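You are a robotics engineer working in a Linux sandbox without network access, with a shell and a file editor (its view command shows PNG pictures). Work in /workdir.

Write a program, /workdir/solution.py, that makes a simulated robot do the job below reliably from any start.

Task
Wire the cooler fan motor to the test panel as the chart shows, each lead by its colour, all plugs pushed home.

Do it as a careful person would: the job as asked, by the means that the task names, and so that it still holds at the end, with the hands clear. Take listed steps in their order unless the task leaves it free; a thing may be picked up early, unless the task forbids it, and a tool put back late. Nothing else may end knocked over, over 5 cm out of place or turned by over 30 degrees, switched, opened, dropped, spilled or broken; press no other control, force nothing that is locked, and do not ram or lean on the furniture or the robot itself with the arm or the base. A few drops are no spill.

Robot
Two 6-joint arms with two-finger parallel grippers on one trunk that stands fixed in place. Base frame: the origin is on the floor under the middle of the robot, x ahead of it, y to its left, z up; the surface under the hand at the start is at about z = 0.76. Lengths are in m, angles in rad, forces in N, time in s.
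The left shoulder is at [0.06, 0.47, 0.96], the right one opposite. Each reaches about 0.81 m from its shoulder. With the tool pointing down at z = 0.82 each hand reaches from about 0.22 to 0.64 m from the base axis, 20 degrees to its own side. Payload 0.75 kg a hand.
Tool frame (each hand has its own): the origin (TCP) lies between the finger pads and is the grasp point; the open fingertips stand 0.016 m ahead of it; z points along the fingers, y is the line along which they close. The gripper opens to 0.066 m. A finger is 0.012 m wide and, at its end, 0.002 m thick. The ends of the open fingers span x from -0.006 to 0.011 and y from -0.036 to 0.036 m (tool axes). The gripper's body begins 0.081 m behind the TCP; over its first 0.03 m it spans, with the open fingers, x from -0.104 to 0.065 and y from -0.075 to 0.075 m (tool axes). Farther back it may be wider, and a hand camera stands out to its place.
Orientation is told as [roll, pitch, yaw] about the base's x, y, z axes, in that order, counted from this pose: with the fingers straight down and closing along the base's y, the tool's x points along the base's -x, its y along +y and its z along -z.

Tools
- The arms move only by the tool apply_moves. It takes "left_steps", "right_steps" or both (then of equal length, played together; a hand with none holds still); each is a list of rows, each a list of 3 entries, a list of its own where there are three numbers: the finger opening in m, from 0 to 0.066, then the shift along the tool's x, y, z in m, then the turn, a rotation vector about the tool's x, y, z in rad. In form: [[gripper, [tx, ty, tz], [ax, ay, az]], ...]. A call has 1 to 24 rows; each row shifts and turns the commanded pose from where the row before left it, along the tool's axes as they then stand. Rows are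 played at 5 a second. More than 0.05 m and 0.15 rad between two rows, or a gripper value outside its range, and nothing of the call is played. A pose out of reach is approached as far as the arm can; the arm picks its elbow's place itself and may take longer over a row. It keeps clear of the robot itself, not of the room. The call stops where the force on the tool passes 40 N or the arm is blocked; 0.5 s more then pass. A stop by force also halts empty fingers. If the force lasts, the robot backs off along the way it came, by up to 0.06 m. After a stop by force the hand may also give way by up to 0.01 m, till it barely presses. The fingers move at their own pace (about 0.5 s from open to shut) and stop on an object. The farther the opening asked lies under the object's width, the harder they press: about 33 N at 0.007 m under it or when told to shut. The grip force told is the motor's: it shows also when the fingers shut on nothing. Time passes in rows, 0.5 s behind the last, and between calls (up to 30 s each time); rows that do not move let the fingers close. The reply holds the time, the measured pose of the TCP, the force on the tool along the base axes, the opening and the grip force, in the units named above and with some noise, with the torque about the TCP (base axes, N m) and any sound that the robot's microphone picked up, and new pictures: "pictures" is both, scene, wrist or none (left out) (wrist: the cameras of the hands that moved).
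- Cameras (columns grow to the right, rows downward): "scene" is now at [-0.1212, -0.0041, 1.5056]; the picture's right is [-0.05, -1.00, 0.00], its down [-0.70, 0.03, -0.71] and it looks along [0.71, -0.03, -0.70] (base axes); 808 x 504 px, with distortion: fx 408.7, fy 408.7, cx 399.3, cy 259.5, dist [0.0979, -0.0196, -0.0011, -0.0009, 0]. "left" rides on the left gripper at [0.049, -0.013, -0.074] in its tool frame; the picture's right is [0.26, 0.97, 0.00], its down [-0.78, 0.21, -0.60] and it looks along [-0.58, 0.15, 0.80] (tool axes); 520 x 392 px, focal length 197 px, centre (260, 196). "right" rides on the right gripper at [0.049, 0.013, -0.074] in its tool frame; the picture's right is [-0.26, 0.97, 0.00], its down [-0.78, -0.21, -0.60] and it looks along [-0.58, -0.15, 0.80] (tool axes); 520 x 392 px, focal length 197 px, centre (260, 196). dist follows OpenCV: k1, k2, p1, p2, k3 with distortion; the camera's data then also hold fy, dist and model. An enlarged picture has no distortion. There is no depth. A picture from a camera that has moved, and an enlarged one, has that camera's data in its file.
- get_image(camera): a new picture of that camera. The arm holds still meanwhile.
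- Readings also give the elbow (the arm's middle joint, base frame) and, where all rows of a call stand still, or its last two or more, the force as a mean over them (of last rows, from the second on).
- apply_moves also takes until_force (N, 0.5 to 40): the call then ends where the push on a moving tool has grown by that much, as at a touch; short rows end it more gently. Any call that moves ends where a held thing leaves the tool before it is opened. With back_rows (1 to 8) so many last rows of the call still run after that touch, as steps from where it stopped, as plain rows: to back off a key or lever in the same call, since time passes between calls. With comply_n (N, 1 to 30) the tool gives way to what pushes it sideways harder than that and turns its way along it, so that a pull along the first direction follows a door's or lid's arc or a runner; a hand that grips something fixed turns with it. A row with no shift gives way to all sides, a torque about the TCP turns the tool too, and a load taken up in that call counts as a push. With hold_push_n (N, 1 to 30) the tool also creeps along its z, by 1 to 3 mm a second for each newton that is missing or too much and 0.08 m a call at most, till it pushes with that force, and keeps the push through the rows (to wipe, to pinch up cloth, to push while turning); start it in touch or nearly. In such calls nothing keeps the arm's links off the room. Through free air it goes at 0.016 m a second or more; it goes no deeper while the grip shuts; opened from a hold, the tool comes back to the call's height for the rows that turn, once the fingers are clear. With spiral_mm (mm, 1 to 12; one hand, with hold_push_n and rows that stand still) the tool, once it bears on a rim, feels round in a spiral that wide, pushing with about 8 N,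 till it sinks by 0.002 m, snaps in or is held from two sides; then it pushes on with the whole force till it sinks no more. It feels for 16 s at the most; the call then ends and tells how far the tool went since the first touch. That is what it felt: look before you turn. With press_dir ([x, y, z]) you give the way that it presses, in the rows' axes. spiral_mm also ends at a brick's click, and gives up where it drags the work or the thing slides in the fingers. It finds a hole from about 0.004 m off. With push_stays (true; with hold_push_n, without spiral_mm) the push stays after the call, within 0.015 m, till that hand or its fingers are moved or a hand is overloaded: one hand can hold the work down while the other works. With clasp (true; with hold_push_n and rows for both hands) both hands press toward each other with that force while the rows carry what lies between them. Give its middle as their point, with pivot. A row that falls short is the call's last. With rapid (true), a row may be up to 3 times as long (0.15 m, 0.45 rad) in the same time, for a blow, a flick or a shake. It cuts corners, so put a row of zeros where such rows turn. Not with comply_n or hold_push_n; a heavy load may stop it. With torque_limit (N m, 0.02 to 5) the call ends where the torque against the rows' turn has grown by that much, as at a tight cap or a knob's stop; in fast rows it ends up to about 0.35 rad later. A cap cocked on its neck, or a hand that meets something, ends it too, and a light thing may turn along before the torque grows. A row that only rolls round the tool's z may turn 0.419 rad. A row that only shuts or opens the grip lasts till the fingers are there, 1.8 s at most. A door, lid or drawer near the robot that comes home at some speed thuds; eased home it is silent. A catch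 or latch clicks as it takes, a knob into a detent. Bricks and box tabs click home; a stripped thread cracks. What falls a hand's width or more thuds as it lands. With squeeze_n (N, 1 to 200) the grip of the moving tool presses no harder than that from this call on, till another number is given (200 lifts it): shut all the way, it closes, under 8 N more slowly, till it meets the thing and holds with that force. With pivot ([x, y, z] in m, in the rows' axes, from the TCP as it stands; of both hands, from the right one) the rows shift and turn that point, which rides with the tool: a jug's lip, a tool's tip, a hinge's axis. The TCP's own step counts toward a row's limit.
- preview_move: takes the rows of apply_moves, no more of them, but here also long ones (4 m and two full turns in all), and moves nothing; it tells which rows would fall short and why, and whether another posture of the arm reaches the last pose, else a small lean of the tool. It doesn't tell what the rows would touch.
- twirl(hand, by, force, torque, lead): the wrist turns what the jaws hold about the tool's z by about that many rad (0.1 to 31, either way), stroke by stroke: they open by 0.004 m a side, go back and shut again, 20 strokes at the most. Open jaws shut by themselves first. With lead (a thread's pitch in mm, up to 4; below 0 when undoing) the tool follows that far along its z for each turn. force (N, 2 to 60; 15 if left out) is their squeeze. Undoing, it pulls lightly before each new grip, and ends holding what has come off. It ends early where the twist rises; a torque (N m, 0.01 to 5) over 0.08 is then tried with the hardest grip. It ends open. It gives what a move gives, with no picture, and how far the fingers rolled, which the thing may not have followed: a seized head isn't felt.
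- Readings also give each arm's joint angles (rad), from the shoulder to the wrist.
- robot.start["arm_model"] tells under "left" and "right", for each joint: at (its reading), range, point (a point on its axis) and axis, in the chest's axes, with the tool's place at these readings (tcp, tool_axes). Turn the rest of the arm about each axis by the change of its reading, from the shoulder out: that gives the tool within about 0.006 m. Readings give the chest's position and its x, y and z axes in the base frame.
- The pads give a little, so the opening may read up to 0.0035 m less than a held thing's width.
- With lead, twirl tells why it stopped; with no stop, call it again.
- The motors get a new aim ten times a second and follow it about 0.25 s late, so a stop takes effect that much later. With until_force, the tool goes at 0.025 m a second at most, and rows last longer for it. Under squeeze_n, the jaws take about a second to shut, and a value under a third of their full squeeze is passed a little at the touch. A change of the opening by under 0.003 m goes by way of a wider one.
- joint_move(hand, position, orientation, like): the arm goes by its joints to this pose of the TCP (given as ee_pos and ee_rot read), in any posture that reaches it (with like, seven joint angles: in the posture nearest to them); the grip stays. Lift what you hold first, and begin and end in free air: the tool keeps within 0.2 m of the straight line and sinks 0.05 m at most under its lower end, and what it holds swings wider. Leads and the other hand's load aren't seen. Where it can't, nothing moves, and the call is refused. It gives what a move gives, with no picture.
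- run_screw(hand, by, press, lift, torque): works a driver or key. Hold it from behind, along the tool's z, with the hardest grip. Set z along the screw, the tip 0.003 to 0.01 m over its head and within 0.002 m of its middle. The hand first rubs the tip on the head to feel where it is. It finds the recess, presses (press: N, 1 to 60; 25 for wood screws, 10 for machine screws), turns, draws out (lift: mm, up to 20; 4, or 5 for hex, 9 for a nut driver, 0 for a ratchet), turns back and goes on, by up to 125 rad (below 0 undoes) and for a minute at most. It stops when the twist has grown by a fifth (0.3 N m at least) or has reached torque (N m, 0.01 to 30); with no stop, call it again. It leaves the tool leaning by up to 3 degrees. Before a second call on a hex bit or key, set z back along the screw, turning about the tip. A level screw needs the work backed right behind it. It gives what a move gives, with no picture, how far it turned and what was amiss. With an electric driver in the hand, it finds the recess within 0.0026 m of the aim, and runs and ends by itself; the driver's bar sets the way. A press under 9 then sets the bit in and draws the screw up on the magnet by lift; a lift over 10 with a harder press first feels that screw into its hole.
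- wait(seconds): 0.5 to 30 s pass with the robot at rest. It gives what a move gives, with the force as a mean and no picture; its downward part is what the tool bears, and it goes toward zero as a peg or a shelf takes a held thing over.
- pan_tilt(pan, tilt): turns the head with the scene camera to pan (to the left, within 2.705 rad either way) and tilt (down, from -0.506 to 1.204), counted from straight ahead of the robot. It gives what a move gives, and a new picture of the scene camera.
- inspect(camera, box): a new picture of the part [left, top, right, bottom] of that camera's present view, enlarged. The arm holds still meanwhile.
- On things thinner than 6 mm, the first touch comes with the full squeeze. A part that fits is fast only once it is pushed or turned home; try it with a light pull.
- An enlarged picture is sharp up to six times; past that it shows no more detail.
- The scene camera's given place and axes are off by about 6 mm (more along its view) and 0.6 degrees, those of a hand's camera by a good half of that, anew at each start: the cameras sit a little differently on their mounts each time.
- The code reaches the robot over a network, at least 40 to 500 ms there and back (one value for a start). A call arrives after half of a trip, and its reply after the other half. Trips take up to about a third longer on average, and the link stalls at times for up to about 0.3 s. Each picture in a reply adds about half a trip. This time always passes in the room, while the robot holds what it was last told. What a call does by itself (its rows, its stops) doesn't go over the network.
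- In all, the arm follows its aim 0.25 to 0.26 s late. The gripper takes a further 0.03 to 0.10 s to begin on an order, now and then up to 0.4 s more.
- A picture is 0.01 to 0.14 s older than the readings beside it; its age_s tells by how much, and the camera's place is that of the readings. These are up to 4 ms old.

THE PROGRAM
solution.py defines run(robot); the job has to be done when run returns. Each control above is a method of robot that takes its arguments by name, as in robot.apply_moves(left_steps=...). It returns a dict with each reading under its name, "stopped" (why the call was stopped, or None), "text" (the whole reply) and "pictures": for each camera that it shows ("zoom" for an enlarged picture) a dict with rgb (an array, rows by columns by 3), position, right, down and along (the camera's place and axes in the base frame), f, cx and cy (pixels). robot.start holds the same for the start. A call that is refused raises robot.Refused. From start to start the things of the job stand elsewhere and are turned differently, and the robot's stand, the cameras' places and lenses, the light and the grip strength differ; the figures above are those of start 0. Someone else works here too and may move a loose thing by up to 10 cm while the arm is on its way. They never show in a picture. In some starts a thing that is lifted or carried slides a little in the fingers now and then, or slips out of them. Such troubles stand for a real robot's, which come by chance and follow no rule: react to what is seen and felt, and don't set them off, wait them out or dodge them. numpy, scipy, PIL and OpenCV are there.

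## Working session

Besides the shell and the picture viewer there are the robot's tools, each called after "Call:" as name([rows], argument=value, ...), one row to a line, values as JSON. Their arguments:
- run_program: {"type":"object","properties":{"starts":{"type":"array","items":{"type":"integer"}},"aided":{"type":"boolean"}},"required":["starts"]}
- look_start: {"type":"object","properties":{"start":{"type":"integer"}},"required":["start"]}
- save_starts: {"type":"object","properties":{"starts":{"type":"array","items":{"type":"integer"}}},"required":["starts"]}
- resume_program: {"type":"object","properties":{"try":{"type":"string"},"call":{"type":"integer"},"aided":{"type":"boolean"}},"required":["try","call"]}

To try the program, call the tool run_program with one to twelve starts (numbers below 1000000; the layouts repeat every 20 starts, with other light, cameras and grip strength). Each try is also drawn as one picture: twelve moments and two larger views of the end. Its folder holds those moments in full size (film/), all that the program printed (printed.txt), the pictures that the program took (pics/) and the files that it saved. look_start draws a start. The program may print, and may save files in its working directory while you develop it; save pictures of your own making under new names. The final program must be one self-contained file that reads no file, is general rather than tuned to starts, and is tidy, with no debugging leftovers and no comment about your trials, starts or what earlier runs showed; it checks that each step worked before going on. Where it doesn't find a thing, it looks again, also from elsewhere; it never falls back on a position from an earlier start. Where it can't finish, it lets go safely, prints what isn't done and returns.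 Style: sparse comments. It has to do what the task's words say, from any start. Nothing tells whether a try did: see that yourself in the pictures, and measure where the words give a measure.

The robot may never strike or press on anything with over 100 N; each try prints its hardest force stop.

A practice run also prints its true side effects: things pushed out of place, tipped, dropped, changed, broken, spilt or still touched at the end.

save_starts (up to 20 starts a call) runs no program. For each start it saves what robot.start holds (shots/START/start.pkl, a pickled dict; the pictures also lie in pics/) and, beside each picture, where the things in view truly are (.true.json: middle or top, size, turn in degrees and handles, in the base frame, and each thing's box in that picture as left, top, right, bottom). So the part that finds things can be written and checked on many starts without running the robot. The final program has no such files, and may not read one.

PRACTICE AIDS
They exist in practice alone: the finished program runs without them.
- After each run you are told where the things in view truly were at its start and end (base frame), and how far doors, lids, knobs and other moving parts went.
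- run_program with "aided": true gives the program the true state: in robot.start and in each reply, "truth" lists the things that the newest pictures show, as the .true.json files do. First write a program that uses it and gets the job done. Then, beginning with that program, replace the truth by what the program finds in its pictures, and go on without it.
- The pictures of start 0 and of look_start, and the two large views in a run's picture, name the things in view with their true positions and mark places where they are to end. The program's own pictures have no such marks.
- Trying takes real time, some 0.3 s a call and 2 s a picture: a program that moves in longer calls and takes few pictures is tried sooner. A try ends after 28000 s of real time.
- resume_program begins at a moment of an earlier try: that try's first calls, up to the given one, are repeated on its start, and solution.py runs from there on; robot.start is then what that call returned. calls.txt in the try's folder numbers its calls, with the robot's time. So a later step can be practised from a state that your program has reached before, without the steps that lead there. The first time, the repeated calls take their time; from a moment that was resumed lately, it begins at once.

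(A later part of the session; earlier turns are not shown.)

```bash
cd /workdir && cat src/d_plan.py
```

```text
Plan = namedtuple('Plan', 'cost hand tilt skew plug socket')
TILTS = np.radians([10, 16, 21, 26, 31, 36])
SKEWS = np.radians([-36, -24, -12, 0, 12, 24, 36])
ROLLS = np.radians([-40, -30, -20, -10, 0, 10, 20, 30, 40])
JAW, RELEASE, HOVER, PIN = 0.026, 0.02, 0.07, TIP - HALF
# Before a socket the plug waits low and nose up, so that its wire stays off the robot's platform.
WAITING = dict(gap=0.025, rise=0.04, nose=0.2)
# To ease a unit back: the socket at which, and how far to its left, the fingers push; their opening;
# how far ahead its sockets must be for the loops to hang clear of the platform; the most it may be shifted.
EASING = {'motor': ('START', 0.0, 0.038, 0.38, 0.039), 'panel': ('L', -0.017, 0.0, 0.368, 0.043)}


def mesh(*values):
    return [a.ravel() for a in np.meshgrid(*values, indexing='ij')]


def flat(points, z=0.0):
    return points * [1, 1, 0] + np.multiply.outer(z, UP)


def grasp_pose(centre, yaw, tilt):
    """The tool with its fingertips on the table, to either side of a lying plug."""
    ahead = 0.006 * np.cos(tilt) + 0.016 * np.sin(tilt) - 0.007
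    height = 0.011 * np.sin(tilt) + 0.016 * np.cos(tilt)
    return flat(centre, TABLE + height) - np.asarray(ahead)[..., None] * heading(yaw), stance(yaw, tilt)


def usual_hold(tilt):
    p, rot = grasp_pose(np.zeros(3), 0.0, tilt)
    return Plug(apply(flip(rot), (TABLE + RADIUS) * UP - p), rot[..., 0, :], 0.0)


class Scout(Rig):
    """Finds the motor, the panel and the plugs."""

    def overlook(self, point, focal=1150):
        box = zoom_box(View(self.scene).project(point), self.scene, focal / self.scene['f'])
        return self.world.settle(View(self.robot.inspect(camera='scene', box=box)['pictures']['zoom']))

    def hidden(self, points, margin=0.0):
        """Whether the motor or the panel stands between the head camera and these points."""
        rays = self.views[0].place - points
        steps = np.arange(0, 0.27, 0.01)[:, None] * (rays / rays[..., 2:])[..., None, :]
        return self.distance(points[..., None, :] + steps).min(-1) < margin

    def locate(self, views, units=ROWS):
        """Brings the poses of the units up to date; tells whether their free sockets were all found."""
        discs, complete = [dark_discs(view) for view in views], True
        for name in units:
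            free = [socket for socket in ROWS[name][0] if socket not in self.seated]
            enough = min(len(free), max(3, len(free) - 2))
            found = [self.world.match(view, blobs, free) if self.located else {} for view, blobs in zip(views, discs)]
            if max(map(len, found)) < enough:
                rows = [find_row(view, blobs, name, free) for view, blobs in zip(views, discs) if len(blobs)]
                pose, hits = max(rows, key=lambda row: len(row[1]), default=(None, {}))
                if len(hits) >= max(enough, 2) and not (self.located and norm(pose[:2] - self.world.frame(name)[0][:2]) > 0.13):
                    self.world.reset(name, pose)
                    found = [self.world.match(view, blobs, free) for view, blobs in zip(views, discs)]
            complete &= max(map(len, found)) >= enough
            for i, view in enumerate(views):
                if len(found[i]) >= min(2, len(free)):
                    self.world.learn(view, found[i])
                    used = np.array(list(found[i].values())).reshape(-1, 1, 2)
                    discs[i] = discs[i][np.all(norm(discs[i][:, :2] - used) > 1, 0)]
        return complete

    def look(self):
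        for hand in HANDS:
            self.park(hand)
        for tilt, x in ((0.9, 0.42), (0.75, 0.55), (1.05, 0.35)):
            if self.scene is None:
                self.state = self.robot.pan_tilt(pan=0.0, tilt=tilt)
                self.scene = self.state['pictures']['scene']
            self.views = [self.overlook(np.array([x, y, TABLE])) for y in (0, 0.3, -0.3)]
            if self.locate(self.views) or self.located:
                self.located = True
                self.table = TableMap([self.world.settle(view) for view in self.views], self.hidden)
                return
            self.scene = None
        raise Setback('the sockets of the motor and the panel are not to be seen')

    def socketed(self, view, name):
        """Fits the plug that should sit in a socket."""
        inward = self.world.frame(name)[1]
        start = Plug(self.world.socket(name) - HALF * inward, inward, 0)
        looks = ('black', 'grey', 'dark') if COLOUR[name] == 'black' else (COLOUR[name],)
        fits = [fit_plug(view, look, start, level_frame(inward), [0.004, 0.003, 0.0003, 0.03, 0.005]) for look in looks]
        return max(fits, key=lambda fit: fit.score)

    def loose_plugs(self, colour, views):
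        found = [plug for view in views for plug in lying_plugs(view, colour, TableMap.LOW + 0.04, TableMap.HIGH - 0.04)
                 if plug.score > 0.6 and self.distance(plug.centre) > 0.008
                 and (view.hand or not self.hidden(plug.centre) and self.table.around(plug.centre) > 0.4)]
        plugs = []
        for plug in sorted(found, key=lambda plug: -plug.score):
            if all(norm(plug.centre - other.centre) > 0.011 for other in plugs):
                plugs.append(plug)
        return plugs[:len(set(CHART[colour]) - self.seated)]

    def visit(self, hand, points, yaw, dip, far, cost):
        """Takes a picture from the best of these ways for a hand's camera to look at a point, if any will do."""
        rot = stance(yaw, np.pi / 2 - dip - 0.2 + 0 * yaw)
        eye = points - far[:, None] * (np.cos(dip) * heading(yaw) - np.sin(dip) * UP)
        q = self.solve(hand, eye - rot @ EYE[hand], rot)
        cost = (cost + self.strain(hand, q, 0.066) + penalty(self.clearance(hand, q, 0.066), 0.05, 8)
                + 0.3 * norm(q - self.joints(hand)))
        if not np.isfinite(cost.min()):
            return []
        self.travel(hand, q[cost.argmin()], opening=0.066)
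        return [self.glance(hand)]

    def calibrate(self, hand):
        """Shows the sockets to a hand's camera from several sides, to learn where that arm truly stands."""
        views = []
        for swing, dip, far in ((55, 38, 0.34), (25, 58, 0.27), (0, 48, 0.23)):
            origin, inward, left = self.world.frame('panel')
            more, turn, aside = mesh((0, 0.03, 0.06), np.radians([0, 10, 20]), (0.06, 0.1, 0.14))
            yaw = bearing(inward) - SIDE[hand] * (np.radians(swing) + turn)
            for view in self.visit(hand, origin + np.outer(SIDE[hand] * aside, left), yaw, np.radians(dip), far + more,
                                   5 * more + turn + 3 * np.abs(aside - 0.08)):
                views.append(view)
                self.sight(view, 3)
        for side in (1, -1) if views else ():
            corner, pixel, clarity = fingertip([self.world.settle(view) for view in views], side)
            if clarity > 0.42:
                self.world.learn_mount(views[-1], corner, pixel)
        self.park(hand)

    def search(self, colour):
        """Looks for a lead's loose plugs with the hands' cameras."""
        plugs = []
        for hand in HANDS:
            for x, y in ((0.26, 0.06), (0.28, 0.3), (0.5, 0.3)):
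                yaw, far = mesh(np.radians([0, -30, -60, -90]) * SIDE[hand], (0.26, 0.3, 0.34))
                views = self.visit(hand, np.array([x, SIDE[hand] * y, TABLE]), yaw, 1.2, far, 10 * far)
                plugs = self.loose_plugs(colour, views)
                if plugs:
                    break
            self.park(hand)
            if plugs:
                break
        return plugs

    def strays(self, colour, plug, views):
        """Where the views agree on another lead in the way of the fingers: distances aside of a plug, and heights."""
        s, t, h = mesh(np.arange(-0.034, 0.011, 0.002), np.arange(-0.016, 0.017, 0.002), np.arange(0.002, 0.045, 0.002))
        points = flat(plug.centre, TABLE) + np.stack([s, t, h], -1) @ level_frame(unit(flat(plug.axis)))
        found = np.zeros(len(points), bool)
        for other in set(CHART) - {colour, 'black'}:
            votes, vetoed = 0, False
            for view in views:
                pixels, blur = view.project(points), int(0.003 * view.scale(plug.centre)) | 1
                shown = view.shows(pixels) & ~view.behind_fingers(points, 0.002)
                there = sample(cv2.dilate(view.mask(other), np.ones((blur, blur))), pixels) > 0.5
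                votes, vetoed = votes + (shown & there) * (2 if view.hand else 1), vetoed | shown & ~there
            found |= (votes > 2) & ~vetoed & (s > -0.011 - 0.5 * h)
        return np.abs(t[found]), h[found]

    def sight(self, view, least):
        """Takes in the free sockets that a hand's camera shows."""
        found = self.world.match(view, dark_discs(view), [name for name in OWNER if name not in self.seated])
        if len(found) < least:
            return {}
        self.world.learn(view, found)
        return found


class Planner(Scout):
    """Chooses arm, grasp and posture."""

    def __init__(self, robot):
        super().__init__(robot)
        self.failed, self.undone = [], dict.fromkeys(CHART, 0)

    def facing(self, name, held, roll, gap, rise=0.0, nose=0.0):
        """The tool with a held plug in line with a socket and its tip this far before the face."""
        _, inward, left = self.world.frame(name)
        rot = stance(bearing(inward), np.arcsin(held.axis[..., 2]), roll)
        rot = spin(-nose * left) @ between(apply(rot, held.axis), inward) @ rot
        return self.world.socket(name) - gap * inward + rise * UP - apply(rot, held.centre + TIP * held.axis), rot

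    def insertions(self, hand, name, held, roll):
        """The cost of each way into a socket, and the readings at which it begins."""
        seat, front, waiting = (self.solve(hand, *self.facing(name, held, roll, **where))
                                for where in (dict(gap=-PIN), dict(gap=0.024), WAITING))
        soft = np.maximum(self.softness(hand, seat, self.world.frame(name)[1]) / 0.003 - 1, 0)
        cost = (self.strain(hand, seat, RELEASE, close=True, skip=name) + 5 * soft ** 2
                + penalty(self.arms[hand].bend(seat), 1.2, 10)
                + sum(self.strain(hand, q, 0.01, close=True, skip=name) for q in (front, waiting)) / 2)
        return cost + 1.5 * roll ** 2 + 3 * np.maximum(norm(seat - waiting) + norm(seat - front) - 1.0, 0), waiting

    def grasps(self, hand, centre, yaw, tilt):
        """The cost of each way to grasp a lying plug, and the readings at which it begins."""
        p, rot = grasp_pose(centre, yaw, tilt)
        low, high = self.solve(hand, p, rot), self.solve(hand, p + HOVER * UP, rot)
        spheres = hand_spheres(JAW)
        centres = p[..., None, :] + spheres[:, :3] @ flip(rot)
        undersides = (centres - spheres[:, 3:] * UP)[..., 2:, :]
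        crowding = (self.table.may_be_filled(undersides) * ramp(undersides[..., 2], 0.88, 0.8)).max(-1)
        passing = self.distance(flat(centres[..., :2, :], SOCKET_Z), self.seated).min(-1)
        return (self.strain(hand, low, JAW, close=True) + self.strain(hand, high, JAW) / 2 + 4 * crowding
                + penalty(passing, 0.013, 12) + 3 * np.maximum(norm(high - low) - 0.7, 0)), high

    def entangled(self, colour, plug):
        """Whether other wires lie where the fingers close."""
        points = plug.centre + patch(range(-14, 10, 3), (-14, -11, -8, 8, 11, 14)) @ level_frame(plug.axis)[:2]
        return any(self.table.at(layer, points).sum() > 2 for other, layer in self.table.leads.items()
                   if other not in (colour, 'black'))

    def plan(self, plug, socket, hands=HANDS):
        """The best way to take a lying plug to a socket, or with no socket just to pick it up."""
        plans, dip = [], -np.arcsin(plug.axis[2])
        for hand in hands:
            tilt, skew = mesh(TILTS, SKEWS)
            cost, q = self.grasps(hand, plug.centre, bearing(plug.axis) + skew, tilt - dip)
            cost = cost + 4 * (tilt - 0.45) ** 2 + 6 * skew ** 2 + 0.1 * norm(q - self.rest(hand))
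            for old in self.failed:
                if old.hand == hand and norm(old.plug.centre - plug.centre) < 0.008:
                    cost += 1.5 + 2 * (np.abs(skew - old.skew) < 0.1)
            if socket:
                held_tilt, roll = mesh(TILTS, ROLLS)
                after, goal = self.insertions(hand, socket, usual_hold(held_tilt), roll)
                cost += np.where(tilt[:, None] == held_tilt, after + 0.04 * norm(q[:, None] - goal) ** 2, np.inf).min(1)
            i = cost.argmin()
            plans.append(Plan(cost[i], hand, tilt[i] - dip, skew[i], plug, socket))
        return min(plans, key=lambda plan: plan.cost)

    def mouth(self, name):
        """Where the wire leaves a plug in this socket."""
        return self.world.socket(name) - 0.045 * self.world.frame(name)[1]

    def spots(self):
        """Open places on the table, with a cost for how narrow each is."""
        x, y = mesh(np.arange(0.23, 0.56, 0.015), np.arange(-0.44, 0.45, 0.025))
        points = np.stack([x, y, 0 * x + TABLE + RADIUS], -1)
        taken = ~self.table.bare | np.any(list(self.table.leads.values()), 0)
        room = self.table.at(self.table.room(taken), points)
        keep = (self.table.around(points) > 0.6) & (self.distance(points, self.seated) > 0.045)
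        return points[keep], (penalty(room, 0.035, 4) + penalty(x - self.table.edge, 0.1, 8))[keep]

    def onward(self, centres, yaws, socket):
        """The cost of taking plugs that lay like this to a socket."""
        costs = []
        for hand, tilt in product(HANDS, TILTS[[2, 3, 4]]):
            after, goal = self.insertions(hand, socket, usual_hold(tilt), ROLLS)
            if np.isfinite(after.min()):
                cost, q = self.grasps(hand, centres, yaws, tilt + 0 * yaws)
                costs.append(cost + (after + 0.04 * norm(q[:, None] - goal) ** 2).min(1))
        return np.min(costs + [np.full(len(centres), np.inf)], 0)

    def sideways(self, name):
        """The direction along the faces from a socket toward the one at its lead's other end."""
        left = unit(sum(self.world.frame(owner)[2] for owner in ROWS))
        return left * np.sign((self.world.socket(PARTNER[name]) - self.world.socket(name)) @ left)

    def ends(self, colour):
        """A lead's free sockets in working order. A short lead between the units begins where there is
        less room, and at its other end when it has to be laid anew."""
        first, second = CHART[colour]
        run = self.world.socket(second) - self.world.socket(first)
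        if OWNER[first] != OWNER[second] and norm(run) < 0.15 and (run[0] < -0.045) != self.undone[colour] % 2:
            first, second = second, first
        return [name for name in (first, second) if name not in self.seated]

    def choose(self, colour, plugs, candidates):
        """The next step with a lead, if any; a plug that no arm can take to its socket is moved."""
        free, plans = self.ends(colour), []
        for plug in candidates:
            doubt = 3 * self.entangled(colour, plug) + 4 * max(0.85 - plug.score, 0)
            side = np.cross(plug.axis, sum(other.centre - plug.centre for other in plugs)) @ UP
            for name in free + [None]:
                plan = self.plan(plug, name)
                extra = (side * self.sideways(name)[1] < 0) + 7 * (name != free[0]) if name else 12
                plans.append(plan._replace(cost=plan.cost + doubt + extra))
        return min((plan for plan in plans if np.isfinite(plan.cost)), key=lambda plan: plan.cost, default=None)

    def buries(self, colour, other):
        """Whether this lead's loop would come to lie over a loose plug of the other."""
        name = CHART[colour][0]
        start, way = self.world.socket(name), self.sideways(name)
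        width = (self.world.socket(PARTNER[name]) - start) @ way
        return any(-0.04 < (plug.centre - start) @ way < width + 0.04 and plug.centre[0] < start[0] + 0.02
                   for plug in self.loose_plugs(other, self.views))

    def front(self, points, depth):
        """These points, set at a depth before the faces of the motor and the panel."""
        points = flat(points, SOCKET_Z)
        ahead = np.arange(0.6, 0.2, -0.004)
        lines = points[..., None, :] * [0, 1, 1] + ahead[:, None] * [1, 0, 0]
        first = np.where(self.distance(lines) < depth, ahead, points[..., :1] - depth).min(-1)
        return points * [0, 1, 1] + first[..., None] * [1, 0, 0]

    def landings(self, colour, name, shift):
        """Places for a lead's free plug while the other goes into this socket, the best first."""
        start, way = self.world.socket(name), self.sideways(name)
        reach = np.arange(0.6 * LENGTH[colour], 0.05, -0.015)
        legs = np.array([(self.world.socket(taken) - start) @ way for taken in self.seated | {name}])
        cost = penalty(np.abs(reach[:, None] - 0.03 - legs), 0.08).sum(1) - 0.5 * reach
        end = self.world.socket(PARTNER[name])
        points = end + (reach[np.argsort(cost)[:8], None] - abs(shift) / 2 - (end - start) @ way) * way
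        points = self.front(points, np.clip(end[0] - self.table.edge - 0.06, 0.05, 0.075) + shift / 2)
        return np.maximum(points, [self.table.edge + 0.04, -np.inf, 0])

    def lift_spots(self, point, ahead):
        """Places over which to lift a lead whose plug was taken here, the best first."""
        behind = flat(point - 0.08 * ahead)
        return behind + np.linspace(0, 0.6, 5)[:, None] * (np.array([self.table.edge + 0.09, behind[1], 0]) - behind)

    def aloft(self, hand, colour, spots, yaw):
        """The readings at which a held lead's free plug hangs clear over one of the spots (the first if
        it can), and those at which that plug stands on the table."""
        index, turn, nose, height = mesh(range(len(spots)), np.radians(np.arange(-90, 91, 15)),
                                         np.radians(np.arange(20, 71, 10)), (0.09, 0.05))
        touch = TABLE + LENGTH[colour] + 0.07 - 0.055 * (1 - np.sin(nose))
        p = flat(spots[index], touch) + 0.06 * np.cos(nose)[:, None] * heading(yaw + turn)
        rot = stance(yaw + turn, np.arcsin(self.held[hand].axis[2]) + nose)
        high, low = self.solve(hand, p + np.outer(height, UP), rot), self.solve(hand, p - 0.02 * UP, rot)
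        cost = (self.strain(hand, high, 0.01) + self.strain(hand, low, 0.01) + 2 * turn ** 2 + 2 * (nose - 0.9) ** 2
                + 0.5 * index - 50 * height + 0.2 * norm(high - self.joints(hand)) ** 2 + norm(high - low) ** 2)
        if not np.isfinite(cost.min()):
            raise Setback(f'the {hand} arm cannot lift the {colour} lead clear')
        return high[cost.argmin()], low[cost.argmin()]

    def drawn_out(self, hand, colour, name, end):
        """The readings at which a held lead lies stretched from its other end past this socket."""
        (_, inward, left), held = self.world.frame(name), self.held[hand]
        p, rot = self.facing(name, held, 0.0, **WAITING)
        side = np.sign((p - end) @ left)
        spare = max(LENGTH[colour] - 0.08 - abs((p - end) @ left), 0)
        share, turn, rise, nose = mesh((1, 0.7, 0.4, 0), (0, 0.3, 0.6), (0.01, 0.03, 0.06), (0.2, 0.4, 0.6))
        q = self.solve(hand, p + np.outer(side * spare * share, left) + np.outer(rise, UP),
                       stance(bearing(inward) + side * turn, np.arcsin(held.axis[2]) + nose))
        return q[np.argmin(self.strain(hand, q, 0.01) + 6 * (1 - share) - turn + 15 * rise - nose)]
```

```bash
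cd /workdir && sed -n 1,420p src/e_job.py
```

```text
class Job(Planner):
    """Picks the plugs up and pushes them home."""

    def __init__(self, robot):
        super().__init__(robot)
        self.hangs, self.steps, self.misses = (dict.fromkeys(CHART, 0) for _ in range(3))
        self.colour, self.shunned, self.places, self.cramped = None, [], {}, list(ROWS)

    def spot(self, hand, colour, plug, reach):
        """Finds a lying plug again with the hand's camera."""
        view = self.zoom(hand, plug.centre, 1.6)
        found = [other for other in lying_plugs(view, colour, plug.centre - reach, plug.centre + reach)
                 if other.score > 0.55 and other.axis @ unit(flat(plug.axis)) > 0.85]
        if not found:
            raise Setback(f'the {colour} plug is not where it was seen')
        return view, propped(view, colour, min(found, key=lambda other: norm(other.centre - plug.centre) - 0.04 * other.score))

    def touch_down(self, hand, p, rot):
        """Lowers the tool until it meets the table, which is expected at p."""
        for _ in range(3):
            before = self.tool(hand)[0][2]
            touched = self.line(hand, p - 0.012 * UP, rot, until_force=6)
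            height = self.tool(hand)[0][2]
            if touched and (height < p[2] + 0.002 or before - height < 0.002):
                break
        return height - p[2]

    def examine(self, hand, colour):
        """Measures how the plug sits between the fingers."""
        (p, rot), held = self.tool(hand), self.held[hand]
        view = self.zoom(hand, p + rot @ (held.centre + 0.012 * held.axis), 2.4)
        fit = held_plug(view, colour, held)
        if fit.score > max(0.5, min(held.score - 0.15, 0.7)):
            self.held[hand] = held = fit
        proud = HALF + (held.centre - [-0.006, 0, 0.016]) @ held.axis
        if not 0.001 < proud < 0.025 or not 0.05 < held.axis[2] < 0.75:
            raise Setback(f'the {colour} plug sits badly in the fingers')
        return view

    def pick(self, colour, plan):
        hand, plug = plan.hand, plan.plug

        def pose(rise):
            p, rot = grasp_pose(plug.centre, bearing(plug.axis) + plan.skew, plan.tilt)
            return p + rise * UP, rot

        self.travel(hand, self.solve(hand, *pose(HOVER)), opening=JAW)
        views = list(self.views)
        for reach in (0.025, 0.012, 0.012):
            view, plug = self.spot(hand, colour, plug, reach)
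            views.append(view)
            turned = abs(plug.axis[2] - plan.plug.axis[2]) > 0.07
            if turned:
                better = self.plan(plug, plan.socket, [hand])
                plan = better if np.isfinite(better.cost) else plan._replace(plug=plug)
            if reach < 0.02 and not turned:
                break
            self.line(hand, *pose(0.024))
        aside, height = self.strays(colour, plug, views)
        if self.misses[colour] < 4 and np.sum(aside < np.where(height > 0.021, 0.001, 0.007)) > 10:
            self.shunned.append(plug.centre)
            raise Setback(f'another lead lies across the {colour} plug')
        if len(aside) > 12:
            # Shut fingers pass between the wires, and part them as they open.
            self.line(hand, *pose(0.05))
            self.grip(hand, 0.002)
            self.line(hand, *pose(plug.centre[2] - TABLE + RADIUS + 0.005), pace=0.3)
            self.grip(hand, 0.019 + 0.017 * abs(np.tan(plan.skew)))
        elif norm(self.tool(hand)[0] - pose(0.024)[0]) > 0.003:
            self.line(hand, *pose(0.016))
        if self.touch_down(hand, *pose(0)) > 0.008:
            raise Setback('the fingers came down on something')
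        self.take(hand, colour, usual_hold(plan.tilt - np.arcsin(plug.axis[2])))
        self.line(hand, *pose(0.045))
        self.examine(hand, colour)

    def take(self, hand, colour, hold):
        self.grip(hand, 0.0)
        if not 0.0075 < self.width(hand) < 0.0118:
            raise Setback(f'the fingers did not close on the {colour} plug alone')
        self.held[hand] = hold

    def unplug(self, name, latched=True):
        """Draws a plug out of its socket; tells which hand has it."""
        colour, hold = COLOUR[name], usual_hold(0.45)
        ways = {hand: self.insertions(hand, name, hold, ROLLS) for hand in HANDS}
        hand = min(HANDS, key=lambda hand: ways[hand][0].min())
        cost, q = ways[hand]
        if not np.isfinite(cost.min()):
            raise Setback(f'no hand can get at the plug in {name}')
        roll, inward = ROLLS[cost.argmin()], self.world.frame(name)[1]
        self.travel(hand, q[cost.argmin()], opening=RELEASE + 0.004)
        for rise in (0.03, 0.016):
            self.line(hand, *self.facing(name, hold, roll, -PIN, rise))
            view = self.zoom(hand, self.world.socket(name) - HALF * inward, 1.6)
            plug = self.socketed(view, name)
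            if plug.score > 0.5:
                self.world.loosen(OWNER[name], [0.001, 0.001, 0.005])
                self.world.learn(view, {name: view.project(plug.centre + HALF * inward)}, 0.0006)
        self.line(hand, *self.facing(name, hold, roll, -PIN), pace=0.3)
        self.take(hand, colour, hold)
        popped = self.pull(hand, name)
        self.world.loosen(OWNER[name], [0.004, 0.002, 0.03])
        if latched and not popped:
            self.let_go(hand, RELEASE)
            raise Setback(f'the plug did not come out of {name}')
        self.seated.discard(name)
        self.back_off(hand, 0.035)
        self.heard.clear()
        self.examine(hand, colour)
        return hand

    def lay(self, hand, colour):
        """Puts the held plug down where it can be taken to its socket."""
        held, free = self.held[hand], self.ends(colour)
        anchor, here = self.anchor(colour), self.tool(hand)[0]
        centres, cost = self.spots()
        cost += 5 * norm(centres - here)
        if anchor is not None:
            cost += penalty(LENGTH[colour] - norm(centres - anchor), 0.13, 30)
        index, yaw = mesh(np.argsort(cost)[:120], np.radians(np.arange(-150, 151, 30)))
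        tilt = np.clip(np.arcsin(held.axis[2]), 0.1, 0.7)
        own, q = self.grasps(hand, centres[index], yaw, tilt + 0 * yaw)
        cost = cost[index] + own + 0.2 * norm(q - self.joints(hand)) ** 2
        few = np.argsort(cost)[:500]
        i = few[np.argmin(cost[few] + np.minimum(self.onward(centres[index[few]], yaw[few], free[0]), 20))]
        if np.isfinite(cost[i]):
            self.travel(hand, q[i], anchor=anchor)
            self.touch_down(hand, *grasp_pose(centres[index[i]], yaw[i], tilt))
        self.let_go(hand)

    def let_go(self, hand, opening=JAW):
        self.grip(hand, opening)
        p, rot = self.tool(hand)
        self.line(hand, p - 0.03 * rot[:, 2] + 0.025 * UP)

    def anchor(self, colour):
        return next((self.mouth(name) for name in CHART[colour] if name in self.seated), None)

    def hang(self, hand, colour, name, shift):
        """Carries a lead hanging free, and lays it out from near its second socket past its first."""
        p, rot = self.tool(hand)
        ahead = unit(flat(rot @ self.held[hand].axis))
        self.line(hand, flat(p - 0.04 * ahead, TABLE + 0.15), pace=1.0)
        high, low = self.aloft(hand, colour, self.lift_spots(p, ahead), bearing(ahead))
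        self.travel(hand, low)
        self.glide(hand, high, 0.25)
        high, low = self.aloft(hand, colour, self.landings(colour, name, shift), bearing(self.world.frame(name)[1]))
        self.travel(hand, high, pace=0)
        self.glide(hand, low, 0)
        self.glide(hand, self.drawn_out(hand, colour, name, self.tool(hand)[0]), 0.6)

    def approach(self, hand, name):
        """The roll with which to enter a socket, and the readings at which to wait before it."""
        cost, q = self.insertions(hand, name, self.held[hand], ROLLS)
        i = np.argmin(cost + 0.04 * norm(q - self.joints(hand)) ** 2)
        if not np.isfinite(cost[i]):
            raise Setback(f'the plug cannot be brought to {name} as it is held')
        return ROLLS[i], q[i]

    def aim(self, hand, colour, name, roll, gap, reach):
        """Holds the plug just before a socket and measures both; tells whether the socket was seen."""
        # The farther out the camera sits, the more its own finger hides, and the hand steps aside for it.
        out = abs(EYE[hand][1] + self.world.x[self.world.part[hand, 'mount']][1])
        aside = 2.3 * max(out - 0.012, 0) - 0.11 * (gap + 0.01)
        for more in (0, 0.007):
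            p, rot = self.facing(name, self.held[hand], roll, gap)
            self.line(hand, p - SIDE[hand] * (aside + more) * rot[:, 1], rot)
            view = self.examine(hand, colour)
            centre, share = fit_disc(view, self.world.socket(name), self.world.frame(name)[2], reach)
            if share > 0.25:
                self.world.learn(view, {name: view.project(centre)}, 0.0004)
                return True
        return False

    def tip(self, hand, name):
        """Where the held plug's tip stands from a socket: inward, to the left and up."""
        (p, rot), held = self.tool(hand), self.held[hand]
        return level_frame(self.world.frame(name)[1]) @ (p + rot @ (held.centre + TIP * held.axis) - self.world.socket(name))

    def nudge(self, hand, name, ahead, astray, load):
        """Steps along a socket's axis and back toward it, adding load to the push; gives the push then read."""
        frame, jac = level_frame(self.world.frame(name)[1]), self.arms[hand].jacobian(self.joints(hand))
        step = np.r_[np.r_[ahead, -0.8 * astray] @ frame, 0, 0, 0]
        reply = self.shift_aim(hand, np.linalg.solve(jac, step) + load * frame[0] @ jac[:3] / self.STIFFNESS)
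        return np.inf if reply['stopped'] else -frame[0] @ reply[hand + '_force']

    def relax(self, hand, slack):
        self.shift_aim(hand, np.clip(slack, -self.FRICTION, self.FRICTION) - self.lag[hand])

    def regrip(self, hand, name):
        """Lets a half-entered plug line itself up with its socket."""
        held = self.held[hand]
        self.grip(hand, 0.015)
        axis = unit(self.world.frame(name)[1] @ self.tool(hand)[1] * [1, 0, 1])
        self.take(hand, COLOUR[name], held._replace(axis=axis))

    def push(self, hand, name, roll, rise):
        """Feeds the pin in, steering the hand back on the axis at every step; tells whether it snapped home."""
        if abs(self.tip(hand, name)[1]) > 0.005:
            self.line(hand, *self.facing(name, self.held[hand], roll, 0.014, rise), pace=0.3)
        self.line(hand, *self.facing(name, self.held[hand], roll, 0.007, rise), pace=0.3)
        slack, mark = self.lag[hand], len(self.heard)
        idle = -self.world.frame(name)[1] @ self.state[hand + '_force']
        tip, origin, free, stuck, eased, met = self.tip(hand, name), np.zeros(3), 1.0, 0, False, 0.0
        for _ in range(45):
            inside = tip[0] > 0.003
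            astray = tip[1:] - np.clip(tip[1:], -0.0015, 0.0015) if inside else tip[1:] - [0, rise]
            load = (1 - free) * (2.5 if inside else 1.5 if stuck < 3 else 0)
            force = self.nudge(hand, name, 0.0005 + 0.002 * free, astray, load)
            before, tip = tip, self.tip(hand, name) - origin
            if tip[0] < -0.002:
                idle = min(force, 20)
            else:
                free = ramp(tip[0] - before[0], 0.0003, 0.002)
                stuck += free < 0.5
            if 'snap' in self.heard[mark:] or tip[0] < 0.003 and (stuck > 5 or force - idle > 10):
                break
            # A pin that enters goes on under a growing push; one on the rim stops dead.
            met = tip[0] if force - idle < 3.5 else met
            entered = eased or tip[0] > max(0.006, met + 0.0025)
            if entered and not eased and (force - idle > 13.5 or tip[0] > PIN):
                self.relax(hand, slack)
                self.regrip(hand, name)
                tip, eased, free = np.array([min(tip[0], 0.009), 0, 0]), True, 0.0
                origin = self.tip(hand, name) - tip
            elif force - idle > (24 if entered else 17) or tip[0] > PIN + 0.004 or norm(tip[1:]) > 0.005:
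                break
        self.relax(hand, slack)
        return self.heard[mark:][-1:] == ['snap']

    def pull(self, hand, name):
        """Draws the held plug back a little in the same way; tells whether it popped free."""
        self.relax(hand, np.zeros(6))
        origin, mark, tip, free = self.tip(hand, name), len(self.heard), np.zeros(3), 0.0
        for _ in range(16):
            force = self.nudge(hand, name, -0.0005 - 0.001 * free, tip[1:] - np.clip(tip[1:], -0.001, 0.001), 2.5 * (free - 1))
            before, tip = tip, self.tip(hand, name) - origin
            free = ramp(before[0] - tip[0], 0.0003, 0.002)
            if 'pop' in self.heard[mark:] or abs(force) > 28 or tip[0] < -0.011:
                break
        self.relax(hand, self.lag[hand])
        return 'pop' in self.heard[mark:]

    def back_off(self, hand, distance):
        p, rot = self.tool(hand)
        self.line(hand, p - distance * rot @ self.held[hand].axis, pace=0.3)

    def insert(self, hand, colour, name):
        roll, q = self.approach(hand, name)
        self.travel(hand, q, pace=0.7, anchor=self.anchor(colour), berth=0.02)
        self.world.loosen(OWNER[name], [0.001, 0.001, 0.005])
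        self.sight(self.glance(hand), 1)
        for rise in (0.0003, 0.0008, -0.001, 0.002, -0.002, 0.0003):
            seen = [self.aim(hand, colour, name, roll, gap, reach) for gap, reach in ((0.024, 0.008), (0.014, 0.004))]
            if not any(seen):
                self.world.loosen(OWNER[name], [0.02, 0.02, 0.05])
                raise Setback(f'{name} is not where it was seen')
            home = self.push(hand, name, roll, rise)
            self.world.loosen(OWNER[name], [0.001, 0.001, 0.01])
            if home:
                self.seated.add(name)
                self.let_go(hand, RELEASE)
                return
            self.back_off(hand, 0.03)
            self.world.loosen(OWNER[name], [0.002, 0.002, 0.02])
        raise Setback(f'the {colour} plug did not go into {name}')

    def make_room(self, owner):
        """Eases a unit back a little if its leads' loops reach the robot's platform."""
        name, beside, opening, roomy, most = EASING[owner]
        frame, start = level_frame(self.world.frame(name)[1]), self.world.socket(name)
        along, aside, _ = frame @ (start - self.places[name])
        wanted = min(roomy - min(self.world.socket(other)[0] for other in ROWS[owner][0]), most,
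                     np.sqrt(max(most ** 2 - aside ** 2, 0)) - along)
        if wanted < 0.008:
            return
        tilt, roll = mesh(np.radians([25, 32, 39, 46]), np.radians([-20, -10, 0, 10, 20]))
        rot = stance(bearing(frame[0]) + 0 * tilt, tilt, roll)
        p = start + [0, beside, 0.014] @ frame - rot @ [-0.006, 0, 0.016]
        ways = []
        for hand in HANDS:
            low, high = self.solve(hand, p, rot), self.solve(hand, p + [-0.025, 0, 0.05] @ frame, rot)
            cost = (self.strain(hand, low, opening, close=True) + self.strain(hand, high, opening) + 12 * roll ** 2
                    + 1000 * self.softness(hand, low, frame[0]))
            ways.append((cost.min(), hand, cost.argmin(), high))
        cost, hand, i, high = min(ways)
        if not np.isfinite(cost):
            return
        self.travel(hand, high[i], opening=opening, berth=0.02)
        self.line(hand, p[i] - 0.012 * frame[0], rot[i], pace=0.4)
        slack, tip, free = self.lag[hand], frame @ (self.tool(hand)[0] - p[i]), 1.0
        for _ in range(50):
            astray = tip[1:] - np.clip(tip[1:], -0.003, 0.003) * (tip[0] > -0.003)
            force = self.nudge(hand, name, 0.0005 + 0.0025 * free, astray, 2 * (1 - free))
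            before, tip = tip, frame @ (self.tool(hand)[0] - p[i])
            free = ramp(tip[0] - before[0], 0.0003, 0.002)
            if tip[0] > wanted - 0.003 or max(force, norm(self.state[hand + '_force'])) > 31 or norm(tip[1:]) > 0.011:
                break
        self.relax(hand, slack)
        self.world.loosen(owner, [0.02, 0.005, 0.1])
        self.world.update(lambda x: self.world.socket(name, x), start + max(tip[0], 0) * frame[0], 0.004)
        self.line(hand, self.tool(hand)[0] + [-0.02, 0, 0.05] @ frame)

    def audit(self):
        """Strikes off plugs that have left their sockets; after a stray pop, gives the one that stands out most."""
        gone = {name for view in self.views for name in self.world.match(view, dark_discs(view), sorted(self.seated))
                if self.socketed(view, name).score < 0.5}
        self.seated -= gone
        popped, self.heard = 'pop' in self.heard, []
        if gone or not popped or not self.seated:
            return None

        def depth(name):
            plug = max((self.socketed(view, name) for view in self.views), key=lambda plug: plug.score)
            return (plug.centre - self.world.socket(name)) @ plug.axis if plug.score > 0.4 else 0
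        return min(self.seated, key=depth)

    def advance(self, colour):
        """Does the next thing that this lead needs."""
        plugs = self.loose_plugs(colour, self.views) or self.search(colour)
        open_plugs = [plug for plug in plugs
                      if self.misses[colour] > 3 or all(norm(plug.centre - point) > 0.012 for point in self.shunned)]
        plan = self.choose(colour, plugs, open_plugs)
        taken = [name for name in CHART[colour] if name in self.seated]
        if taken and (plan is None or self.misses[colour] % 4 == 3):
            hand, stays = self.unplug(taken[0]), False
            self.undone[colour] += 1
            name = self.ends(colour)[0]
        elif plan is None:
            raise Setback(f'no hand can get at a loose {colour} plug')
        else:
            self.failed.append(plan)
            self.pick(colour, plan)
            hand, name = self.failed.pop().hand, plan.socket
            if name is None:
                return self.lay(hand, colour)
            offsets = [plug.centre - self.mouth(name) for plug in plugs if plug is not plan.plug]
            stays = taken or any(offset @ self.sideways(name) > 0.06 and norm(offset) < 0.9 * LENGTH[colour]
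                                 for offset in offsets)
        if not stays:
            self.approach(hand, name)
            self.hang(hand, colour, name, (0, 0.03, -0.02)[self.hangs[colour] % 3])
            self.hangs[colour] += 1
        self.insert(hand, colour, name)

    def recover(self):
        """Puts down what a hand still holds, and lifts the hands off the table."""
        for hand in HANDS:
            try:
                if self.held[hand]:
                    self.lay(hand, self.colour)
                elif self.tool(hand)[0][2] < 0.83:
                    self.let_go(hand)
            except Setback as trouble:
                print(trouble)
                self.grip(hand, JAW)

    def next_lead(self):
        """A lead that is begun comes first, then one that lies where the next loop will go."""
        todo = [colour for colour in CHART if self.ends(colour) and self.steps[colour] < 12]
        todo.sort(key=lambda colour: (len(self.ends(colour)), self.misses[colour] // 3))
        if todo and len(self.ends(todo[0])) == 2 and todo[0] != self.colour:
            todo.sort(key=lambda other, first=todo[0]: other == first or not self.buries(first, other))
        return todo[0] if todo else None

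    def step(self):
        """Does the next part of the job that the last look calls for; tells whether there was one."""
        shaky = self.audit()
        self.colour = colour = COLOUR[shaky] if shaky else self.next_lead()
        if shaky:
            self.insert(self.unplug(shaky, latched=False), colour, shaky)
        elif colour:
            self.steps[colour] += 1
            self.misses[colour] += 1
            self.advance(colour)
            self.misses[colour], self.shunned, self.failed = 0, [], []
        elif self.cramped:
            self.make_room(self.cramped.pop())
        else:
            return False
        return True

    def work(self):
        untried = list(HANDS)
        for _ in range(50):
            try:
                self.look()
                if untried:
                    while untried:
                        self.calibrate(untried.pop(0))
                    continue
                self.places = self.places or {name: self.world.socket(name) for name in OWNER}
                if not self.step():
                    return
            except Setback as trouble:
                print(trouble)
                self.recover()


def run(robot):
    job = Job(robot)
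    job.work()
    for colour, names in CHART.items():
        for name in names:
            if name not in job.seated:
                print(f'Not done: the {colour} lead is not plugged into {name}.')
```

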